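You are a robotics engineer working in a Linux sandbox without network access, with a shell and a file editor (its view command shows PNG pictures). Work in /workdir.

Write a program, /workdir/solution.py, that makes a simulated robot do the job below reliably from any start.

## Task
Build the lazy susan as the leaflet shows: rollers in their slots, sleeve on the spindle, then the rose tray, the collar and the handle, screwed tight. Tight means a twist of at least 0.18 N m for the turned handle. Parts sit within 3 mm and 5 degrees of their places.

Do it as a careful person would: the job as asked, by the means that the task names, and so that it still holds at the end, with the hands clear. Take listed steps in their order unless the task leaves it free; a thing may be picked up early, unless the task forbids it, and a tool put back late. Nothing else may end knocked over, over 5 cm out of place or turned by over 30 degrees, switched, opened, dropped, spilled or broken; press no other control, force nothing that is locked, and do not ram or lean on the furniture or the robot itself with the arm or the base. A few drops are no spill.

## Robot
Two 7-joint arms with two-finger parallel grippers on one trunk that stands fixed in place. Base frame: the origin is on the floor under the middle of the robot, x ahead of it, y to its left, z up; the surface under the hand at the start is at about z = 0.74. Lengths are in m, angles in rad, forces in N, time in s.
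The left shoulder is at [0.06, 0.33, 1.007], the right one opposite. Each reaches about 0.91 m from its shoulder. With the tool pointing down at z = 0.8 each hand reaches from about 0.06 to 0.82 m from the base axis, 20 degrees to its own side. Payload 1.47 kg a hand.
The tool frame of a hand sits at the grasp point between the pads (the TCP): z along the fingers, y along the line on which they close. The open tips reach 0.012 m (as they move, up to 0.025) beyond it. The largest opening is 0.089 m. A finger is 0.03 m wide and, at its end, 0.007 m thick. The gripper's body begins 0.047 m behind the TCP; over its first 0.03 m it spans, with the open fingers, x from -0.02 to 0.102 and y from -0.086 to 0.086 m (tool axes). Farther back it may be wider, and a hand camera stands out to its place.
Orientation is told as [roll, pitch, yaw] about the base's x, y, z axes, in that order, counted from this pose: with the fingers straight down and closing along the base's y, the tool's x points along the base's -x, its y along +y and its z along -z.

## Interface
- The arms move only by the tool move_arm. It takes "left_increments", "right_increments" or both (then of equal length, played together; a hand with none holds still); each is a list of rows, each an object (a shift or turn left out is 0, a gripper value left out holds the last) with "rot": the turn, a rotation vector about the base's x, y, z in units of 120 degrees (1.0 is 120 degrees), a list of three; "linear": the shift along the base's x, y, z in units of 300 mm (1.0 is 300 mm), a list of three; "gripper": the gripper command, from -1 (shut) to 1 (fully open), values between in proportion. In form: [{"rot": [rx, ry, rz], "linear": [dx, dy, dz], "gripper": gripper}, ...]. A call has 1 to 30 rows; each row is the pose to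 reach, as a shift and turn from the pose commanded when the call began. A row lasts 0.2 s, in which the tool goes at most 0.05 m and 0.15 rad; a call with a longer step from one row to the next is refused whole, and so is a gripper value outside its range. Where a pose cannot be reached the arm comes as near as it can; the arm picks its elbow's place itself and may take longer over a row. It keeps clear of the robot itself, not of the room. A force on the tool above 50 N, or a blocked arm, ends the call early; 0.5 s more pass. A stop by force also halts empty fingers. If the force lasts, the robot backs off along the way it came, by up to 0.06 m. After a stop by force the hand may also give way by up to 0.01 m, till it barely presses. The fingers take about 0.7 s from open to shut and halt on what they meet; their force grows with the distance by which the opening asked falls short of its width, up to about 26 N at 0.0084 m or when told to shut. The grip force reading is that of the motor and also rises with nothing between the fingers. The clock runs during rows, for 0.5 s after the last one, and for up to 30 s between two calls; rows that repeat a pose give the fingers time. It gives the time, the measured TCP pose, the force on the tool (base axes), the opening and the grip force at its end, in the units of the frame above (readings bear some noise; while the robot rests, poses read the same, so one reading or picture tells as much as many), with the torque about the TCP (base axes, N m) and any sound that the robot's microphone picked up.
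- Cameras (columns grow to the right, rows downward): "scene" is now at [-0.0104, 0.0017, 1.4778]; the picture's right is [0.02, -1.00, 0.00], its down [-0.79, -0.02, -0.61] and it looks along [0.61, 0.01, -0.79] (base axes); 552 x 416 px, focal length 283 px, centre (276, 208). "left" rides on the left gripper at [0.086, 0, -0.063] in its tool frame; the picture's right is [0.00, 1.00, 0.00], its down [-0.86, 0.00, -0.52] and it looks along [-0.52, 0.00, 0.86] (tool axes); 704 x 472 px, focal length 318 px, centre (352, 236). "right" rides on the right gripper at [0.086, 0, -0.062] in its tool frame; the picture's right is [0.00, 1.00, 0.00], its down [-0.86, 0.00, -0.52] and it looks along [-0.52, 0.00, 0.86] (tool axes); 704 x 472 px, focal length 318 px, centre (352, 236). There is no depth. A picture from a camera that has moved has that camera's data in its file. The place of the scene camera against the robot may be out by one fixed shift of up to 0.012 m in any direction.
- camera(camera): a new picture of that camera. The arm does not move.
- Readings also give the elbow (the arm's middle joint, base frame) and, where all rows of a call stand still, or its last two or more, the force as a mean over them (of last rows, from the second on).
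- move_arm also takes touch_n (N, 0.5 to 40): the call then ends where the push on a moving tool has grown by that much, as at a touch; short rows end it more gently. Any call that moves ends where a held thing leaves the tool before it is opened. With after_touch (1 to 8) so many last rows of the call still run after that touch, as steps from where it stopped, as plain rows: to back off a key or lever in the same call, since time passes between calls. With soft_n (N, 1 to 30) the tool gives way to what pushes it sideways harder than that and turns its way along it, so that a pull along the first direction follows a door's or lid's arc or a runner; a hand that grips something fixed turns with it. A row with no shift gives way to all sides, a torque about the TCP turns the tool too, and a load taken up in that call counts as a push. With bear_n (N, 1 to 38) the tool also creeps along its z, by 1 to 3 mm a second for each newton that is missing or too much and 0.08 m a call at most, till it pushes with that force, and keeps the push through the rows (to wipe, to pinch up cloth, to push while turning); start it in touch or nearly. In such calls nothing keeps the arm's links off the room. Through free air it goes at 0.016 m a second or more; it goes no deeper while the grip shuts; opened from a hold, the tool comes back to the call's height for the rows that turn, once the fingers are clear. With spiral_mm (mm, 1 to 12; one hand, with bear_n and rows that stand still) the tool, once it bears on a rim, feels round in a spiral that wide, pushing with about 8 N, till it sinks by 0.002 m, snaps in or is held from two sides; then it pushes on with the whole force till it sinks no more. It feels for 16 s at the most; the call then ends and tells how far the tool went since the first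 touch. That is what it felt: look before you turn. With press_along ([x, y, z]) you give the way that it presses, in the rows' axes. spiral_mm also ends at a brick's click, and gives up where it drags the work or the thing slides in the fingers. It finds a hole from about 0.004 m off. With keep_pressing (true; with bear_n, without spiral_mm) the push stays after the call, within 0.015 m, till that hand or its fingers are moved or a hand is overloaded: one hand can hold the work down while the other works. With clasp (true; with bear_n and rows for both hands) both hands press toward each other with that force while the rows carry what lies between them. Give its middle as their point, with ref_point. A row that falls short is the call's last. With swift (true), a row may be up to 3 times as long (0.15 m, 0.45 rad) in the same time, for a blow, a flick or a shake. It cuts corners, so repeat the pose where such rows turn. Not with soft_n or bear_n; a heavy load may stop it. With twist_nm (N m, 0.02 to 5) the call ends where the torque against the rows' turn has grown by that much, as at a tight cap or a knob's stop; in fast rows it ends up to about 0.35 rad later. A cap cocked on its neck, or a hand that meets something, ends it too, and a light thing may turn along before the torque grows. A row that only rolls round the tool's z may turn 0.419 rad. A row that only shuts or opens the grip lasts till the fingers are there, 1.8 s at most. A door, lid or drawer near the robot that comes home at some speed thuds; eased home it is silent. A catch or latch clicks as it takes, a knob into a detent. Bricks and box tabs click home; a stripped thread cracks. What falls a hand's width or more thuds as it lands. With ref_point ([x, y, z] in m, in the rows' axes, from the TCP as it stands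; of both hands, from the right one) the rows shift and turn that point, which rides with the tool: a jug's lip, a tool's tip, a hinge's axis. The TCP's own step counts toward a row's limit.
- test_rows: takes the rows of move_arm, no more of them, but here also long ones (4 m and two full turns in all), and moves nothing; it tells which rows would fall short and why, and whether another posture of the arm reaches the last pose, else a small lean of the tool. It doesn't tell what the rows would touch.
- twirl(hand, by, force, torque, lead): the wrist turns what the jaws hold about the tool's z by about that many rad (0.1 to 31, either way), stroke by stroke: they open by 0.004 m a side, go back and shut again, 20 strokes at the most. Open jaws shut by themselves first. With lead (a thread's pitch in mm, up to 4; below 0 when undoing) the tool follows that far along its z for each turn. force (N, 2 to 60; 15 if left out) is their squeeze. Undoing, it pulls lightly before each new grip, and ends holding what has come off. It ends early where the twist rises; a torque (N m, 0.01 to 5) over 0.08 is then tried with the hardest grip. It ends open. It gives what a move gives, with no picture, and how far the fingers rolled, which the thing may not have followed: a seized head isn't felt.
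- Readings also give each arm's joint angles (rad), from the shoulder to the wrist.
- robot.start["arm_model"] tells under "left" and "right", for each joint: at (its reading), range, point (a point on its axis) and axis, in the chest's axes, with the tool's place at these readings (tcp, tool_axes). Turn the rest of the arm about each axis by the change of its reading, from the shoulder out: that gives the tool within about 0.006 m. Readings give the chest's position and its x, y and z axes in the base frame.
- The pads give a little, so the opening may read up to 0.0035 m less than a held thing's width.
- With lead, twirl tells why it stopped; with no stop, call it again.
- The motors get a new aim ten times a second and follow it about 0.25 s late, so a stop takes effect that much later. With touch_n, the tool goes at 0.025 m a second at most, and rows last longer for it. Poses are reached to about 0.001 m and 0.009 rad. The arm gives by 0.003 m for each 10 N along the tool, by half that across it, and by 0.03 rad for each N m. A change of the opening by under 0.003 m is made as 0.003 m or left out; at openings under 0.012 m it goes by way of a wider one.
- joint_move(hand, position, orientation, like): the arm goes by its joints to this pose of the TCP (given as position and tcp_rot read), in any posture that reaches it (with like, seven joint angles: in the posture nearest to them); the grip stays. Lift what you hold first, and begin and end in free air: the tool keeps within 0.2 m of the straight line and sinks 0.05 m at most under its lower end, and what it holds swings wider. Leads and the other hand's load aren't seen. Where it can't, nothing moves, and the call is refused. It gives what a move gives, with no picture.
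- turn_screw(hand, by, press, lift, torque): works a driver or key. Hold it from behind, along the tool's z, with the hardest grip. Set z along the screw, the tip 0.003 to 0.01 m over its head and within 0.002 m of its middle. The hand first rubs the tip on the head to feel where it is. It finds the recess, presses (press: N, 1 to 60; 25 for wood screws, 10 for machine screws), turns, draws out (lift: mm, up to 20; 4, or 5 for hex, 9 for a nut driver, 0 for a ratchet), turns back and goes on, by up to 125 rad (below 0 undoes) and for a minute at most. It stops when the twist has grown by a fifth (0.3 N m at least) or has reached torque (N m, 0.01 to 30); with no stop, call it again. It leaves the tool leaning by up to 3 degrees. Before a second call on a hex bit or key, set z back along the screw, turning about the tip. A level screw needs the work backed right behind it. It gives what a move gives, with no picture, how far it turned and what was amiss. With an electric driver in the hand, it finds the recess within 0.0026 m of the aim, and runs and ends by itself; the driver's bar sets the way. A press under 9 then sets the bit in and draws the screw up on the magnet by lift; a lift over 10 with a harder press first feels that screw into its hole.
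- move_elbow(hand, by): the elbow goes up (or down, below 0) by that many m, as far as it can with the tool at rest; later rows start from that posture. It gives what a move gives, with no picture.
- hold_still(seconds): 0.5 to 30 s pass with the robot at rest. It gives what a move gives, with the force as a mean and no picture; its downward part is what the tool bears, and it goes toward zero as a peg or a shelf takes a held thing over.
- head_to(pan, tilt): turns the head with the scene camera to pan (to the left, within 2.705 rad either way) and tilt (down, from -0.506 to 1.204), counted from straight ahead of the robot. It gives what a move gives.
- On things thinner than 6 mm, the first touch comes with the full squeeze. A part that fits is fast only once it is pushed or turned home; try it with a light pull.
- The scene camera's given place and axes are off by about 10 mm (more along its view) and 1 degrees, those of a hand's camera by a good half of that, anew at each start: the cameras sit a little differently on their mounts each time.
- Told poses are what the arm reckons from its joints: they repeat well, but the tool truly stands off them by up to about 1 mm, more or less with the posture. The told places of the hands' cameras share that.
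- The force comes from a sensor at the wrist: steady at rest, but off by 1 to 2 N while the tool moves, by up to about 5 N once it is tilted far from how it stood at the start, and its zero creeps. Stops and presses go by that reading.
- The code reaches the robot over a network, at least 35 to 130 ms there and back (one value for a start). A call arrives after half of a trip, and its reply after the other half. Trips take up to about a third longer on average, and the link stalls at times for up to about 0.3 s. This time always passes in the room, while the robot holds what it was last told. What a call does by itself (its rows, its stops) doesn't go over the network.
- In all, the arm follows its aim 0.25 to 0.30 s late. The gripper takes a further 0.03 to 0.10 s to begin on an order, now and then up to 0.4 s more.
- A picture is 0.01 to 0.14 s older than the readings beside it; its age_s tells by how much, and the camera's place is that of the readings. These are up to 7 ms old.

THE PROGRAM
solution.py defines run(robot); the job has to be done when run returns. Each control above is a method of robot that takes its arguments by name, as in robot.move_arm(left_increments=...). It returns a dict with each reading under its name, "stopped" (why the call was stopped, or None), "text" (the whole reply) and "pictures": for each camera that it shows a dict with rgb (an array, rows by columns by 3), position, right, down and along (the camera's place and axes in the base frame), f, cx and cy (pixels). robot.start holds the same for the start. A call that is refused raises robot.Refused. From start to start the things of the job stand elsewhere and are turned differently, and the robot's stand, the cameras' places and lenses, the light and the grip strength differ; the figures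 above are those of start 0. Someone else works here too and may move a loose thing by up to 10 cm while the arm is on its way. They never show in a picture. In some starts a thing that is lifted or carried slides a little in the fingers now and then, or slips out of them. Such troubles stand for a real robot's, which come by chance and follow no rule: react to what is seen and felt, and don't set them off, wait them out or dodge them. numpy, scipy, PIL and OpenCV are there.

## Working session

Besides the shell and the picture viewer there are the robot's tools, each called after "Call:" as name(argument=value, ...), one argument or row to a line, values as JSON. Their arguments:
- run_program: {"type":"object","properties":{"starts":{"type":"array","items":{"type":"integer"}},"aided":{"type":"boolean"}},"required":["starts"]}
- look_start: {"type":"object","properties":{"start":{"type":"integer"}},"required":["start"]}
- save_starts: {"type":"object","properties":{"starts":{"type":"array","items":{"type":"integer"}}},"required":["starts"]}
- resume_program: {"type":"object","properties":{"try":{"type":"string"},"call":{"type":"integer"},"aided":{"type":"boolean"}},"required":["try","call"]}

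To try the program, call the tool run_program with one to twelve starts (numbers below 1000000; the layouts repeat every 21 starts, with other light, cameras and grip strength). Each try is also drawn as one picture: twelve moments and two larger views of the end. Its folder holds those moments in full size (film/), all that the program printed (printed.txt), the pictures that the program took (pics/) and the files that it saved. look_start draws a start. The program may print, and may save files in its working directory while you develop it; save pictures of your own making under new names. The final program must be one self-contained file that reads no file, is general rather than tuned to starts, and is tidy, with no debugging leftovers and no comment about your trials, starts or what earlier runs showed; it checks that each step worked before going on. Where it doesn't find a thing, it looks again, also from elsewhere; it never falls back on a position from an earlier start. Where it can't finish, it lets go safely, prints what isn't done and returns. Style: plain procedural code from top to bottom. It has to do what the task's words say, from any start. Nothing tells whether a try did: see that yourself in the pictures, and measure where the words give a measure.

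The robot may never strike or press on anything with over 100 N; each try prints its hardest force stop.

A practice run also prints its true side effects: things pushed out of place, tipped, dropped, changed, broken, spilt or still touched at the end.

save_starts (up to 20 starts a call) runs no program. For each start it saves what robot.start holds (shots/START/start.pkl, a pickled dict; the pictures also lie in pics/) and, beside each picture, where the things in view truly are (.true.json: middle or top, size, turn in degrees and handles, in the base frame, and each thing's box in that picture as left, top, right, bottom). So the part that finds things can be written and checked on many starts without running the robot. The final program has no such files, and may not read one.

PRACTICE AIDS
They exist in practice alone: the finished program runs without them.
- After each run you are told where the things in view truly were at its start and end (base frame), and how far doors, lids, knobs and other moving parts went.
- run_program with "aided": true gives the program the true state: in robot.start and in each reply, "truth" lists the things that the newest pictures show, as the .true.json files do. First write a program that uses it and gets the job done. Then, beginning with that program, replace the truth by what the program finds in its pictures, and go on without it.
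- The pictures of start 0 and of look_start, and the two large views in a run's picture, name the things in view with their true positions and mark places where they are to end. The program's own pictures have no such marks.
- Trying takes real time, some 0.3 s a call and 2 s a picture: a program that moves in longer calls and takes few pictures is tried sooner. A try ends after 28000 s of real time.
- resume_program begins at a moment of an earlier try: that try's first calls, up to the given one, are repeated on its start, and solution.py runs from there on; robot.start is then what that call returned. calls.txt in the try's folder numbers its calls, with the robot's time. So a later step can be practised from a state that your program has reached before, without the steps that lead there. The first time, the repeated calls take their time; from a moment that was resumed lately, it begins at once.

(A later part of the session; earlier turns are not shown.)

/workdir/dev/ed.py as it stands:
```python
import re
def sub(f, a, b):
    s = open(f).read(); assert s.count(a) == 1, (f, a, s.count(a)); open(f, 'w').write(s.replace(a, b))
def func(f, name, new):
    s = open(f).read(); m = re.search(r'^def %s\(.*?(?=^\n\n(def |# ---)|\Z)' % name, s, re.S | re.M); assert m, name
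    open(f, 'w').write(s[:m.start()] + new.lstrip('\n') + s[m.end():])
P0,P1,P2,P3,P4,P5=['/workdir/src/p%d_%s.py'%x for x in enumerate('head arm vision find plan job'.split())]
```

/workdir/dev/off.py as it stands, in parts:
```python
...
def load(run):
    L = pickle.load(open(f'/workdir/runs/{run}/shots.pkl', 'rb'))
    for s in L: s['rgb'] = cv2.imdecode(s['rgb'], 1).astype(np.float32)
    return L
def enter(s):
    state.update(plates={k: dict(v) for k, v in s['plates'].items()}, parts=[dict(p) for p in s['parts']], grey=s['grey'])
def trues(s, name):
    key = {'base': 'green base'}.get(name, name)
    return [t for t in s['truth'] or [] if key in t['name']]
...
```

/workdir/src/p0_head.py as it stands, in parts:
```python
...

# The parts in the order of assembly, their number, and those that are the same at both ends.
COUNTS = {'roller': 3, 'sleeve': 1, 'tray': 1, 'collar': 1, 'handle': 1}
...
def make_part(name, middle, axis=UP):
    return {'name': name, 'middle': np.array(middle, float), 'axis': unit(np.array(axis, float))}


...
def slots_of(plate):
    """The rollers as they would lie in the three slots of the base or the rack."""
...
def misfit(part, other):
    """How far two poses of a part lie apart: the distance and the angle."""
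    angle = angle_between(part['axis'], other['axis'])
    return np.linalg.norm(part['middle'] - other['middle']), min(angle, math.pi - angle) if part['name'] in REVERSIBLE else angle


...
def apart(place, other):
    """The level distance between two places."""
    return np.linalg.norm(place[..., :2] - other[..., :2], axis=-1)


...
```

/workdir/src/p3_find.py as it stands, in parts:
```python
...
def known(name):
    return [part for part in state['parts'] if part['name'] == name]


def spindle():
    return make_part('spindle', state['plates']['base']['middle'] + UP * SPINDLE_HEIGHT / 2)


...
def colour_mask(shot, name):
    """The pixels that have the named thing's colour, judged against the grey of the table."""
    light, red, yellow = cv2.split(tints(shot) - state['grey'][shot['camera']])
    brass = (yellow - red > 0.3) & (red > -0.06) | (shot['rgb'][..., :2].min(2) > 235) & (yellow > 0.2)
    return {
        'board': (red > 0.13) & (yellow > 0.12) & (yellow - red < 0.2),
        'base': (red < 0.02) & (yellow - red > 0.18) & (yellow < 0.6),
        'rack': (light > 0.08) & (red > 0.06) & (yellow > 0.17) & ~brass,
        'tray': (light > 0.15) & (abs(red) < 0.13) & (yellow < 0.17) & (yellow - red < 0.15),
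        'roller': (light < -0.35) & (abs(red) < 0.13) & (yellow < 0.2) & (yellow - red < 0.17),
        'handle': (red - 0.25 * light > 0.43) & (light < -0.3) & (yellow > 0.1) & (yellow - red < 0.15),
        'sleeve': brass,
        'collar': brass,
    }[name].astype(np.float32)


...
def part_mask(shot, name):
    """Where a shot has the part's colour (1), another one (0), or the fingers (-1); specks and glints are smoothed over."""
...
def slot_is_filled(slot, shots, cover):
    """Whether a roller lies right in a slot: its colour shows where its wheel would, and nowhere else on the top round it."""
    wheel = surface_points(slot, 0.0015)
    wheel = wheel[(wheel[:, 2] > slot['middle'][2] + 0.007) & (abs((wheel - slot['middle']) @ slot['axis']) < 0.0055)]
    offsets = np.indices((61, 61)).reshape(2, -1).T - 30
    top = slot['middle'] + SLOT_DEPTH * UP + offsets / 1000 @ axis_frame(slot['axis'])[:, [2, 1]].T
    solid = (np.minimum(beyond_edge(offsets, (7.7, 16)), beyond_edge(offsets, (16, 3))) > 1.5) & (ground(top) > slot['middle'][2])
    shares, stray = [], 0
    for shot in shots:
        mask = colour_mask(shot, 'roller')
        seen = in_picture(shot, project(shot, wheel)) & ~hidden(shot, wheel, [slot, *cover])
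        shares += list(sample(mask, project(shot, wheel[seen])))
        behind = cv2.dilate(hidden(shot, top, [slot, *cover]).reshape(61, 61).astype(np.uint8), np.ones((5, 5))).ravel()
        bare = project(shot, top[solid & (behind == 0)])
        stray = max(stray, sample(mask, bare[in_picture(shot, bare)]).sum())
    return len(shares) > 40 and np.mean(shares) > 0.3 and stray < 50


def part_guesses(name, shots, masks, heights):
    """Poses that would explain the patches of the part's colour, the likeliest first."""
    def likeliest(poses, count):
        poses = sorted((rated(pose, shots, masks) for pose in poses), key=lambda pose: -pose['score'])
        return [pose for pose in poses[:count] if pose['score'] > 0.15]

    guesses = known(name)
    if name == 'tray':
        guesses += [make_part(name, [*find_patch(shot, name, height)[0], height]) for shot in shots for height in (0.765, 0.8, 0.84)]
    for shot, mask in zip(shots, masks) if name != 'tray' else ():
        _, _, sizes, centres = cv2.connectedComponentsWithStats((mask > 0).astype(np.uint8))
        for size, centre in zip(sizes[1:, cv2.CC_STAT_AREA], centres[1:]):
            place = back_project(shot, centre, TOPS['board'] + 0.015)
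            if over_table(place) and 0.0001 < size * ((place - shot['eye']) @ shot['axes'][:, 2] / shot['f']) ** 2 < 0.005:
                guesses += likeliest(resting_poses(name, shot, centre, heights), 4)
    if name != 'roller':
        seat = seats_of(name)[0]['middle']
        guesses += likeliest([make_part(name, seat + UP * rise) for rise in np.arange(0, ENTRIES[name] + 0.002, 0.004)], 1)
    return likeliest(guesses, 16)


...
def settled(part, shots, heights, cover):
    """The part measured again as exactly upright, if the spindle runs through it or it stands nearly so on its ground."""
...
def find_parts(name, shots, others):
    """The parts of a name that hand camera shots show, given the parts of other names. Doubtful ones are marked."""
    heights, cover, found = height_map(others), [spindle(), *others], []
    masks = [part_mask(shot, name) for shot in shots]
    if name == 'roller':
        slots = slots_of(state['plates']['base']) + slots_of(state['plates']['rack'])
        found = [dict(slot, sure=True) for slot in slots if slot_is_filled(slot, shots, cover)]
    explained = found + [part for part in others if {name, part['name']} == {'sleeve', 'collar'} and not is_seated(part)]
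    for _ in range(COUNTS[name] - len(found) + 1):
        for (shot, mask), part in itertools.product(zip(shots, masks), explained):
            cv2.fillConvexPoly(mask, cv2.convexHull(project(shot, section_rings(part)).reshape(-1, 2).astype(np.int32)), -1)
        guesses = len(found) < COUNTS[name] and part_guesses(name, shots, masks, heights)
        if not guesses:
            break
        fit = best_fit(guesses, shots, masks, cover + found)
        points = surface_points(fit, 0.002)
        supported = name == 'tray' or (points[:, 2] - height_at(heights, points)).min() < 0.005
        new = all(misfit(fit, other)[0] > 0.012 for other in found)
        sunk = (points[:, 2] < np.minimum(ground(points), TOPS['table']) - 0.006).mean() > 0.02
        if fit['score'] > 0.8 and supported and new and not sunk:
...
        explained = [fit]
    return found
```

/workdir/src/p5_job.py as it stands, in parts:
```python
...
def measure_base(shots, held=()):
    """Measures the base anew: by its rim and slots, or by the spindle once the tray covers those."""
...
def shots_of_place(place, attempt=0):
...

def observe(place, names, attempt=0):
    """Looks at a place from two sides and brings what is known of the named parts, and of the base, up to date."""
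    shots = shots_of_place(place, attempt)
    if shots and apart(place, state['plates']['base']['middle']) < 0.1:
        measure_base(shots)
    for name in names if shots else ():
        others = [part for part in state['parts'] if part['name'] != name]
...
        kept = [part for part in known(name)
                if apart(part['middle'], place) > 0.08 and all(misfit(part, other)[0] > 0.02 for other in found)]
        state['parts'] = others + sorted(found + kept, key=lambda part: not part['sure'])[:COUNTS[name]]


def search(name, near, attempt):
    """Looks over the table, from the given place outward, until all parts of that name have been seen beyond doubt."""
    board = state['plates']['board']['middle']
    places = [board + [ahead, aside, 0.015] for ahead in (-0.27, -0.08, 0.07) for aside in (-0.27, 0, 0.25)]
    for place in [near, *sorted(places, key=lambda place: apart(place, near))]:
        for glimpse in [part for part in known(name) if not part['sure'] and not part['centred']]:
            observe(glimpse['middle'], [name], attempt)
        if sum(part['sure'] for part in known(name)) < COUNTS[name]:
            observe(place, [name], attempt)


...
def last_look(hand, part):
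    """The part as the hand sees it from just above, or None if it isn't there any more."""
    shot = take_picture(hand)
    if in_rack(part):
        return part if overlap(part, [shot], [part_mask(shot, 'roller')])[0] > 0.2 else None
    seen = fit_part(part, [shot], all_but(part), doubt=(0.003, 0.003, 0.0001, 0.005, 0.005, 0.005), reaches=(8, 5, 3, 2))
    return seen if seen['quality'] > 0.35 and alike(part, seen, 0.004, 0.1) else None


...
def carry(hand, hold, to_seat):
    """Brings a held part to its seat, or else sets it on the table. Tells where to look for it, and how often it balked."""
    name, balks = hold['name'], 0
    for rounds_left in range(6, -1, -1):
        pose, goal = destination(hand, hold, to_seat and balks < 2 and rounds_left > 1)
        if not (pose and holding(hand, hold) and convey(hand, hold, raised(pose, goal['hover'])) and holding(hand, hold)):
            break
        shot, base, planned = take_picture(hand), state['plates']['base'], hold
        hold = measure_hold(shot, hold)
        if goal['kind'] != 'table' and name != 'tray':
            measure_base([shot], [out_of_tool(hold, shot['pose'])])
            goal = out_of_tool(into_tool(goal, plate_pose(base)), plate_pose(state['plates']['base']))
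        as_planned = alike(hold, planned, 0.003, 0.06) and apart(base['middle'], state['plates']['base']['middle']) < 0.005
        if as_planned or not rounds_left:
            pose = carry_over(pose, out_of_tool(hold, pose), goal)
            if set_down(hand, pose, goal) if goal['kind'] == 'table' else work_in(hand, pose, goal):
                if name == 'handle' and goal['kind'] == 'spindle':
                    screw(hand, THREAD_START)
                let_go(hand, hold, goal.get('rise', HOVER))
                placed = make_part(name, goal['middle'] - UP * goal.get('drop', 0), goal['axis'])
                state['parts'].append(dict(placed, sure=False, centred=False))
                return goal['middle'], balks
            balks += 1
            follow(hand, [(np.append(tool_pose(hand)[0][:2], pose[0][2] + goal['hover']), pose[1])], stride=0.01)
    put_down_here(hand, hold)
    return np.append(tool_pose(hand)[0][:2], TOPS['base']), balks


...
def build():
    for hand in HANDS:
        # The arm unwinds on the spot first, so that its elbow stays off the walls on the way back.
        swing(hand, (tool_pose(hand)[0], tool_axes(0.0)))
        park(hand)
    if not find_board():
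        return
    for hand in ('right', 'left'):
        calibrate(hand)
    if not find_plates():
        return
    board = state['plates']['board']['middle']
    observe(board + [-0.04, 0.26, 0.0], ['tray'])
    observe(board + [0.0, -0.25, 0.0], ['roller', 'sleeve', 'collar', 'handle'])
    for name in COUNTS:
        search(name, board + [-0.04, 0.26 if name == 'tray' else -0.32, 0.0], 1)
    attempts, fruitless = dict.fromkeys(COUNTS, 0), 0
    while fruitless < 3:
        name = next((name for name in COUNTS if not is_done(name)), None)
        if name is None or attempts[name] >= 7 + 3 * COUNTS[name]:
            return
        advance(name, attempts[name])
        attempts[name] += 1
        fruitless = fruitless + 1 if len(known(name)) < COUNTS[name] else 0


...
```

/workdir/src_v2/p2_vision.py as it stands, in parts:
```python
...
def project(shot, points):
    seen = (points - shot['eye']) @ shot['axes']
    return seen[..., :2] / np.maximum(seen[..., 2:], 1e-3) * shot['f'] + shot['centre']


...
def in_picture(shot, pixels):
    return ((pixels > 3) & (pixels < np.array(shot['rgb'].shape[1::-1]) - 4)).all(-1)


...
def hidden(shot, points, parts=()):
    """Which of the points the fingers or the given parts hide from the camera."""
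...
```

View /workdir/v/a.png

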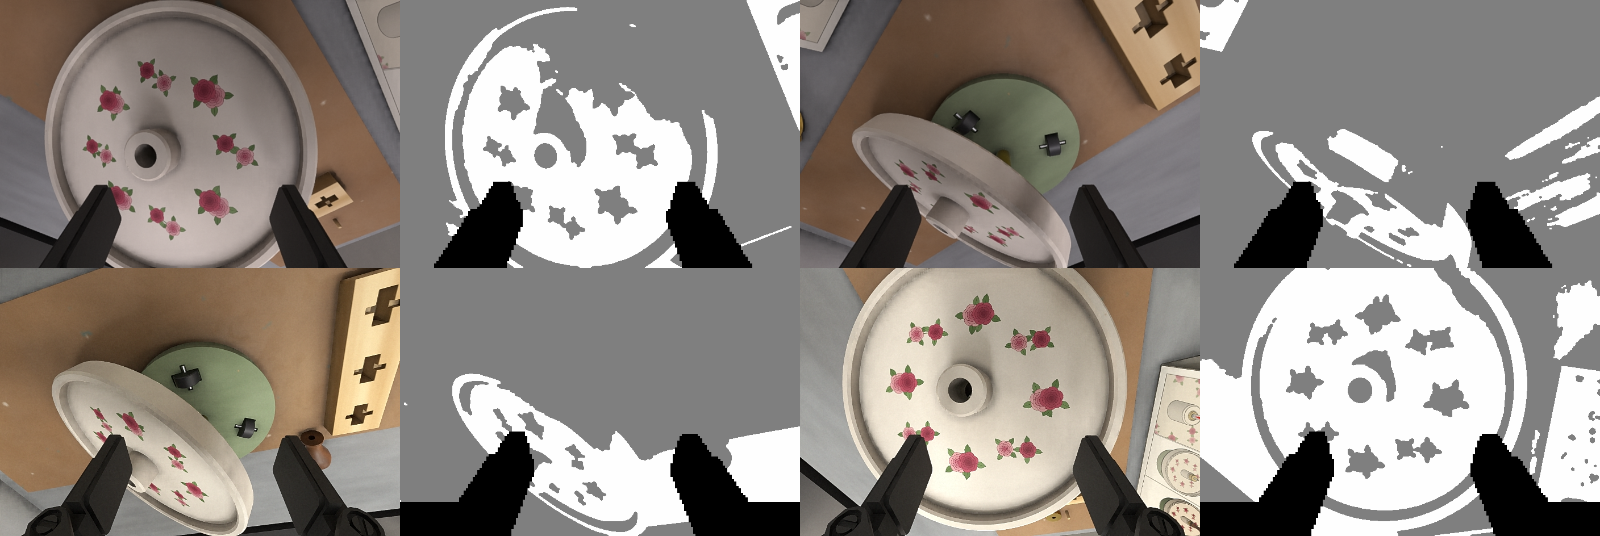

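```bash
cd /workdir && python3 - <<'E'
exec(open('/workdir/dev/ed.py').read())
sub(P3,"'roller': (light < -0.35) & (abs(red) < 0.13) & (yellow < 0.2) & (yellow - red < 0.17),","'roller': (light < -0.55) & (np.maximum(abs(red), yellow) < -0.27 * light),")
sub(P0,"""# The parts in the order of assembly""","""# How the tray can lean on the spindle or the base's rim: its middle's distance from the spindle, its height, its slope.
TRAY_LEANS = ((0.07, 0.054, 0.58), (0.1, 0.046, 0.47), (0.165, 0.014, 0.16))

# The score, by edges and colour, above which a fit is taken to be the part and not a shadow or a print.
SURE_SCORES = {'roller': 1.12, 'sleeve': 1.3, 'tray': 1.15, 'collar': 1.22, 'handle': 1.2}

# The parts in the order of assembly""")
sub(P3,"""for shot in shots for height in (0.765, 0.8, 0.84)]
""","""for shot in shots for height in (0.765, 0.8)]
        guesses += likeliest([make_part(name, state['plates']['base']['middle'] + distance * way + height * UP, UP + slope * way)
                              for way in map(heading, np.arange(16) * math.pi / 8) for distance, height, slope in TRAY_LEANS], 8)
""")
sub(P3,"found = [dict(slot, sure=True) for slot","found = [dict(slot, sure=True, score=2.0) for slot")
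sub(P3,"""        if fit['score'] > 0.8 and supported and new and not sunk:
            found.append(dict(settled(fit, shots, heights, cover), sure=fit['score'] > 1.1 and fit['views'] > 1.1, score=fit['score'], views=fit['views']))
""","""        if fit['score'] > SURE_SCORES[name] - 0.17 and fit['quality'] > 0.3 and supported and new and not sunk:
            sure = fit['score'] > SURE_SCORES[name] and fit['views'] > 1.1
            found.append(dict(fit, **settled(fit, shots, heights, cover)) | {'sure': sure})
""")
sub(P3,"found.append(dict(fit, **settled(fit, shots, heights, cover)) | {'sure': sure})","found.append({**fit, **settled(fit, shots, heights, cover), 'sure': sure})")
func(P5,'observe','''
def observe(place, names, attempt=0):
    """Looks at a place from two sides and brings what is known of the named parts, and of the base, up to date."""
    shots = shots_of_place(place, attempt)
    if shots and apart(place, state['plates']['base']['middle']) < 0.1:
        measure_base(shots)
    for name in names if shots else ():
        others = [part for part in state['parts'] if part['name'] != name]
        found = [dict(part, centred=apart(part['middle'], place) < 0.08) for part in find_parts(name, shots, others)]
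        kept = [part for part in known(name) if apart(part['middle'], place) > 0.08]
        ranked = sorted(found + kept, key=lambda part: (not part['sure'], apart(part['middle'], place) > 0.08, -part['score']))
        distinct = [part for k, part in enumerate(ranked) if all(misfit(part, other)[0] > 0.012 for other in ranked[:k])]
        state['parts'] = others + distinct[:COUNTS[name]]


def all_found(name):
    return sum(part['sure'] for part in known(name)) == COUNTS[name]
''')
sub(P5,"        if sum(part['sure'] for part in known(name)) < COUNTS[name]:\n","        if not all_found(name):\n")
sub(P5,"fruitless = fruitless + 1 if len(known(name)) < COUNTS[name] else 0","fruitless = 0 if all_found(name) else fruitless + 1")
sub(P5,"dict(placed, sure=False, centred=False)","dict(placed, sure=False, score=0.0, centred=False)")
E
cat > dev/t12.py <<'E'
# slot_is_filled against the truth, on every logged pair
exec(open('/workdir/dev/off.py').read())
import re
from multiprocessing import Pool
def one(r):
    L=load(r[5:]); out=[]; n=0
    ks=sorted({int(m) for m in re.findall(r'found roller pic (\d+)',open(r+'/log.txt').read())})[:14]
    for k in ks:
        shots=[s for s in L[k-1:k+1] if s['opening']>0.08 and s['camera']==L[k]['camera']]; enter(L[k])
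        if L[k+1:]: state['plates']=L[k+1]['plates']
        cover=[spindle()]+[p for p in state['parts'] if p['name']!='roller']; tr=trues(L[k],'roller')+trues(L[k-1],'roller')
        for j,slot in enumerate(slots_of(state['plates']['base'])+slots_of(state['plates']['rack'])):
            if sum(in_picture(s,project(s,slot['middle'])) and not hidden(s,slot['middle'][None]+UP*0.015)[0] and np.linalg.norm(s['eye']-slot['middle'])<0.33 for s in shots)<1: continue
            t=any(np.linalg.norm(x['centre']-slot['middle'])<0.004 for x in tr); f=slot_is_filled(slot,shots,cover); n+=1
            if t!=f: out.append((k,j,'FALSE FILLED' if f else 'missed'))
    return r,n,out
with Pool(2) as p:
    for x in p.imap(one,sys.argv[1:]): print(*x,flush=True)
E
export OMP_NUM_THREADS=1; timeout 570 python3 dev/t12.py runs/017* runs/016*
```

```text
runs/017_start0 42 [(38, 0, 'FALSE FILLED'), (38, 3, 'missed')]
runs/017_start11 31 [(16, 2, 'FALSE FILLED')]
runs/017_start12 46 [(19, 0, 'FALSE FILLED'), (21, 0, 'FALSE FILLED'), (21, 2, 'FALSE FILLED'), (25, 0, 'FALSE FILLED')]
runs/017_start13 40 [(15, 0, 'FALSE FILLED'), (17, 0, 'FALSE FILLED'), (17, 1, 'FALSE FILLED'), (17, 3, 'missed'), (20, 0, 'FALSE FILLED')]
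runs/017_start18 42 [(18, 1, 'FALSE FILLED')]
runs/017_start2 44 [(15, 2, 'FALSE FILLED'), (19, 2, 'FALSE FILLED'), (21, 2, 'FALSE FILLED'), (24, 2, 'FALSE FILLED'), (32, 0, 'FALSE FILLED'), (32, 2, 'FALSE FILLED'), (34, 0, 'FALSE FILLED'), (34, 2, 'FALSE FILLED'), (36, 0, 'FALSE FILLED'), (38, 0, 'FALSE FILLED'), (38, 2, 'FALSE FILLED')]
runs/017_start20 44 [(32, 0, 'FALSE FILLED'), (32, 3, 'missed'), (32, 4, 'missed'), (36, 0, 'FALSE FILLED')]
runs/017_start4 40 [(16, 2, 'FALSE FILLED'), (19, 0, 'FALSE FILLED')]
runs/017_start5 40 [(21, 0, 'FALSE FILLED'), (28, 4, 'missed'), (34, 0, 'FALSE FILLED'), (34, 3, 'missed')]
runs/017_start6 67 [(19, 0, 'FALSE FILLED'), (22, 2, 'missed'), (23, 1, 'FALSE FILLED'), (23, 2, 'missed'), (25, 2, 'missed'), (27, 0, 'FALSE FILLED'), (27, 2, 'missed'), (29, 0, 'FALSE FILLED'), (29, 2, 'missed'), (31, 0, 'FALSE FILLED'), (31, 2, 'missed'), (33, 2, 'missed'), (35, 0, 'FALSE FILLED'), (35, 1, 'FALSE FILLED'), (35, 2, 'missed')]
runs/017_start7 51 [(20, 3, 'missed'), (26, 0, 'FALSE FILLED'), (26, 2, 'FALSE FILLED')]
runs/017_start9 43 [(15, 2, 'FALSE FILLED'), (15, 3, 'missed'), (24, 0, 'FALSE FILLED'), (28, 0, 'FALSE FILLED')]
runs/016_start1 25 []
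runs/016_start10 22 []
runs/016_start14 29 [(18, 3, 'missed')]
runs/016_start15 23 [(16, 0, 'FALSE FILLED'), (20, 0, 'FALSE FILLED')]
runs/016_start16 28 [(16, 0, 'FALSE FILLED')]
runs/016_start17 26 [(16, 1, 'FALSE FILLED')]
runs/016_start19 26 [(16, 1, 'FALSE FILLED')]
runs/016_start20 22 [(20, 0, 'FALSE FILLED'), (20, 3, 'missed'), (20, 4, 'missed'), (24, 0, 'FALSE FILLED'), (24, 3, 'missed')]
runs/016_start3 27 [(12, 2, 'FALSE FILLED'), (16, 0, 'FALSE FILLED')]
runs/016_start4 23 [(16, 2, 'FALSE FILLED')]
runs/016_start8 20 []
runs/016_start9 25 [(16, 1, 'FALSE FILLED'), (20, 0, 'FALSE FILLED')]
```

```bash
cd /workdir && python3 - <<'E'
exec(open('/workdir/dev/ed.py').read())
sub(P3,"""        'handle': (red""","""        'roller in slot': (light < -0.35) & (abs(red) < 0.13) & (yellow < 0.2) & (yellow - red < 0.17),
        'handle': (red""")
sub(P3,"mask = colour_mask(shot, 'roller')","mask = colour_mask(shot, 'roller in slot')")
sub(P5,"[part_mask(shot, 'roller')]","[part_mask(shot, 'roller in slot')]")
E
export OMP_NUM_THREADS=1; timeout 570 python3 dev/t12.py runs/017* runs/016* | grep -v "\[\]"
```

```text
runs/017_start6 67 [(22, 2, 'missed'), (23, 2, 'missed'), (25, 2, 'missed'), (27, 2, 'missed'), (29, 2, 'missed'), (31, 2, 'missed'), (33, 2, 'missed'), (35, 2, 'missed')]
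```

```bash
cd /workdir && cat > /tmp/c.py <<'E'
import pickle,re,sys,numpy as np
for r in sys.argv[1:]:
    L=pickle.load(open(r+'/shots.pkl','rb')); txt=open(r+'/log.txt').read(); m=re.search(r'DROPPED tray .* call (\d+)',txt)
    if not m: continue
    best=None
    for s in L:
        if s['call']>int(m[1]):
            t=[x for x in s['truth'] or [] if 'roller' in x['name']]
            b=s['plates']['base']['middle']
            if t and (best is None or len(t)>=len(best[1])): best=(s['call'],[(round(1000*np.linalg.norm(np.array(x['centre'])[:2]-b[:2])),x['centre'][2],x['tilt']) for x in t])
    print(r,m[1],best)
E
python3 /tmp/c.py runs/017*; ./lg runs/017_start6 250 | sed -n 18,62p | grep -v "found \(collar\|handle\|sleeve\)"
```

```text
runs/017_start11 243 (340, [(63, 0.767, 90), (61, 0.767, 90), (62, 0.767, 90)])
runs/017_start12 293 (634, [(62, 0.767, 90), (62, 0.767, 90), (63, 0.767, 90)])
runs/017_start13 262 (422, [(61, 0.767, 90), (62, 0.767, 90), (62, 0.767, 90)])
runs/017_start18 312 (615, [(60, 0.767, 90), (66, 0.767, 90), (61, 0.767, 90)])
runs/017_start2 328 (343, [(62, 0.767, 90), (62, 0.767, 90), (62, 0.767, 90)])
runs/017_start20 263 (529, [(65, 0.767, 90), (58, 0.767, 90), (63, 0.767, 90)])
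runs/017_start4 268 (1211, [(61, 0.767, 90), (62, 0.767, 90), (63, 0.767, 90)])
runs/017_start5 438 (647, [(61, 0.767, 90), (62, 0.767, 90), (62, 0.767, 90)])
runs/017_start6 300 (455, [(60, 0.767, 90), (61, 0.767, 90), (64, 0.767, 90)])
runs/017_start7 306 (490, [(61, 0.767, 90), (63, 0.767, 90), (62, 0.767, 90)])
runs/017_start9 266 (542, [(61, 0.767, 90), (63, 0.767, 90), (62, 0.767, 90)])
PLAN call 77 roller [593.4 -56.7 765.4] az91 tilt90.0 -> ('left', 'roller [ 0.   0.  29.1] az90 tilt90.0', 'cost0.00', 'tilt0')
  picked
  convey [553. 203. 835.]
DROPPED roller 4 of 12 call 90 [0.5783 0.0379 0.8928]
  PUT DOWN HERE call 92
  found roller pic 19 ['roller [545.6  90.1 767.2] az-119 tilt90.0', 'roller [528.4 -57.5 765.4] az91 tilt90.0', 'roller [593.4 -56.7 765.4] az91 tilt90.0']  TRUE [529, -57, 765] y-179 t90;[594, -56, 765] y-180 t90;[547, 89, 767] y151 t90
PLAN call 102 roller [593.4 -56.7 765.4] az91 tilt90.0 -> ('left', 'roller [ 0.   0.  29.1] az90 tilt90.0', 'cost0.00', 'tilt5')
  picked
  convey [553. 203. 835.]
DROPPED roller 11 of 12 call 114 [0.5524 0.2026 0.8928]
  PUT DOWN HERE call 116
  found roller pic 22 ['roller [528.4 -57.5 765.4] az91 tilt90.0', 'roller [557.  100.2 781. ] az-109 tilt8.4 q0.58 o1.02 v2.0', 'roller [198.  -83.5 752.9] az180 tilt29.4 q0.66 o1.03 v1.0']  TRUE [529, -57, 765] y-179 t90;[561, 108, 785] y-163 t90;[
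SEARCH roller [0.553  0.2028 0.77  ]
  REFUSED 130 joint_move it found no way there; nothing moved
  found roller pic 23 []  TRUE [529, -57, 765] y-179 t90;[561, 108, 785] y-163 t90;[547, 89, 767] y151 t90
  found roller pic 25 ['roller [560.4 107.4 783.9] az-73 tilt89.0 q0.73 o1.32 v2.0', 'roller [546.7  88.4 765.8] az64 tilt92.5 q0.57 o1.16 v1.8', 'roller [192.1 298.5 755. ] az-126 tilt0.0 q0.56 o1.00 v0.3']  TRUE [529, -57, 765] y-179 t90;[561, 108,
  found roller pic 27 ['roller [528.4 -57.5 765.4] az91 tilt90.0', 'roller [561.  107.9 784.3] az-73 tilt90.5 q0.72 o1.40 v2.0', 'roller [546.   89.4 765.6] az62 tilt93.4 q0.43 o1.02 v2.0']  TRUE [529, -57, 765] y-179 t90;[561, 108, 785] y-163 t90;[5
SEARCH roller [0.5604 0.1074 0.7839]
  found roller pic 29 ['roller [528.4 -57.5 765.4] az91 tilt90.0', 'roller [560.6 106.7 784.5] az-71 tilt88.1 q0.66 o1.07 v2.0', 'roller [544.8  85.9 764.5] az60 tilt102.6 q0.68 o1.08 v1.3']  TRUE [529, -57, 765] y-179 t90;[561, 108, 785] y-163 t90;[
  found roller pic 31 ['roller [528.4 -57.5 765.4] az91 tilt90.0', 'roller [547.6  90.9 768.3] az59 tilt83.8 q0.76 o1.23 v2.0', 'roller [560.8 107.1 784.3] az-72 tilt88.4 q0.70 o1.06 v1.2']  TRUE [529, -57, 765] y-179 t90;[561, 108, 785] y-163 t90;[5
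  found roller pic 33 ['roller [528.4 -57.5 765.4] az91 tilt90.0', 'roller [560.4 107.1 785. ] az-72 tilt90.6 q0.75 o1.26 v2.0', 'roller [545.2  89.2 767.1] az60 tilt91.5 q0.75 o1.01 v1.1']  TRUE [529, -57, 765] y-179 t90;[561, 108, 785] y-163 t90;[5
  found roller pic 35 ['roller [528.4 -57.5 765.4] az91 tilt90.0', 'roller [561.2 106.9 784.9] az-72 tilt86.9 q0.70 o1.19 v2.0', 'roller [545.2  86.3 764.8] az-122 tilt79.4 q0.70 o1.21 v1.4']  TRUE [529, -57, 765] y-179 t90;[561, 108, 785] y-163 t90;
PLAN call 170 roller [561.2 106.9 784.9] az-72 tilt86.9 q0.70 o1.19 v2.0 -> ('left', 'roller [ 8.   0.  29.1] az90 tilt90.0', 'cost0.24', 'tilt3')
  picked
  convey [638. 156. 834.]
  hold pic 37 roller [ 8.   0.  29.1] az90 tilt90.0 -> roller [ 8.   0.  29.1] az90 tilt90.0 world roller [638.  143.8 806.8] az-179 tilt90.1  TRUE [529, -57, 765] y-179 t90;[639, 142, 807] y83 t93;[547, 89, 767] y151 t90
  work_in roller [638.1 144.2 771.6] az1 tilt90.0 drop 0.005 tcp [638.  157.1 798.9] tilt10
  in
  found roller pic 39 ['roller [634.  141.8 767.1] az-0 tilt90.0', 'roller [540.7  88.6 767.1] az-120 tilt90.0', 'roller [528.4 -57.5 765.4] az91 tilt90.0']  TRUE [529, -57, 765] y-179 t90;[634, 142, 767] y90 t90;[542, 89, 767] y150 t90
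PLAN call 198 roller [528.4 -57.5 765.4] az91 tilt90.0 -> ('left', 'roller [ 0.   0.  29.1] az90 tilt90.0', 'cost0.00', 'tilt0')
  picked
  convey [550. 201. 834.]
  hold pic 41 roller [ 0.   0.  29.1] az90 tilt90.0 -> roller [ 0.   0.  29.1] az90 tilt90.0 world roller [540.9 196.1 807.3] az-60 tilt89.8  TRUE [541, 196, 807] y-149 t90;[634, 142, 767] y90 t90;[542, 89, 767] y150 t90
  work_in roller [541.6 195.8 771.8] az120 tilt90.0 drop 0.005 tcp [550.2 200.7 799.2] tilt20
  in
  found roller pic 43 ['roller [634.  141.5 767.1] az-0 tilt90.0', 'roller [541.2 195.5 767.1] az120 tilt90.0', 'roller [540.8  88.1 767.1] az-120 tilt90.0']  TRUE [542, 196, 767] y-150 t90;[634, 142, 767] y90 t90;[542, 89, 767] y150 t90
PLAN call 234 sleeve [724.9 -87.4 771.7] az-17 tilt0.0 q0.85 o1.71 v2.0 -> ('right', 'sleeve [-3.1  0.  25.6] az0 tilt165.0', 'cost0.16', 'tilt15')
  picked
  convey [570. 138. 912.]
```

```bash
cd /workdir && cat > /tmp/c.py <<'E'
import pickle,re,sys,numpy as np
for r in sys.argv[1:]:
    L=pickle.load(open(r+'/shots.pkl','rb')); txt=open(r+'/log.txt').read(); last={}
    plans=[(int(a),b) for a,b in re.findall(r'PLAN call (\d+) (\w+)',txt)]
    for s in L:
        for t in s['truth'] or []:
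            n=t['name'].split()[-1]
            if n not in ('base','sleeve','tray','collar','handle'): continue
            c=np.array(t['centre'])
            if n in last and np.linalg.norm((c-last[n][0])[:2])>0.02 and not any(b==n and a<s['call'] for a,b in plans if a<last[n][1]+0) :
                stage=[b for a,b in plans if a<s['call']]
                if n=='base' and len(stage)>0 or n!='base' and c[2]<0.78 and last[n][0][2]<0.78 and 'DROPPED '+n not in txt or not stage:
                    print(r,n,last[n][0],'->',c,'calls',last[n][1],s['call'],stage[-2:],len(stage))
            last[n]=(c,s['call'])
E
python3 /tmp/c.py runs/01[4567]*
```

```text
runs/014_start13 base [0.599 0.104 0.794] -> [0.613 0.202 0.794] calls 28 32 [] 0
runs/015_start2 handle [0.465 0.059 0.764] -> [0.311 0.215 0.758] calls 55 65 ['roller'] 1
runs/016_start16 collar [ 0.569 -0.162  0.75 ] -> [ 0.641 -0.152  0.75 ] calls 206 213 ['tray', 'collar'] 6
runs/016_start3 base [0.655 0.214 0.794] -> [0.646 0.158 0.794] calls 30 34 [] 0
```

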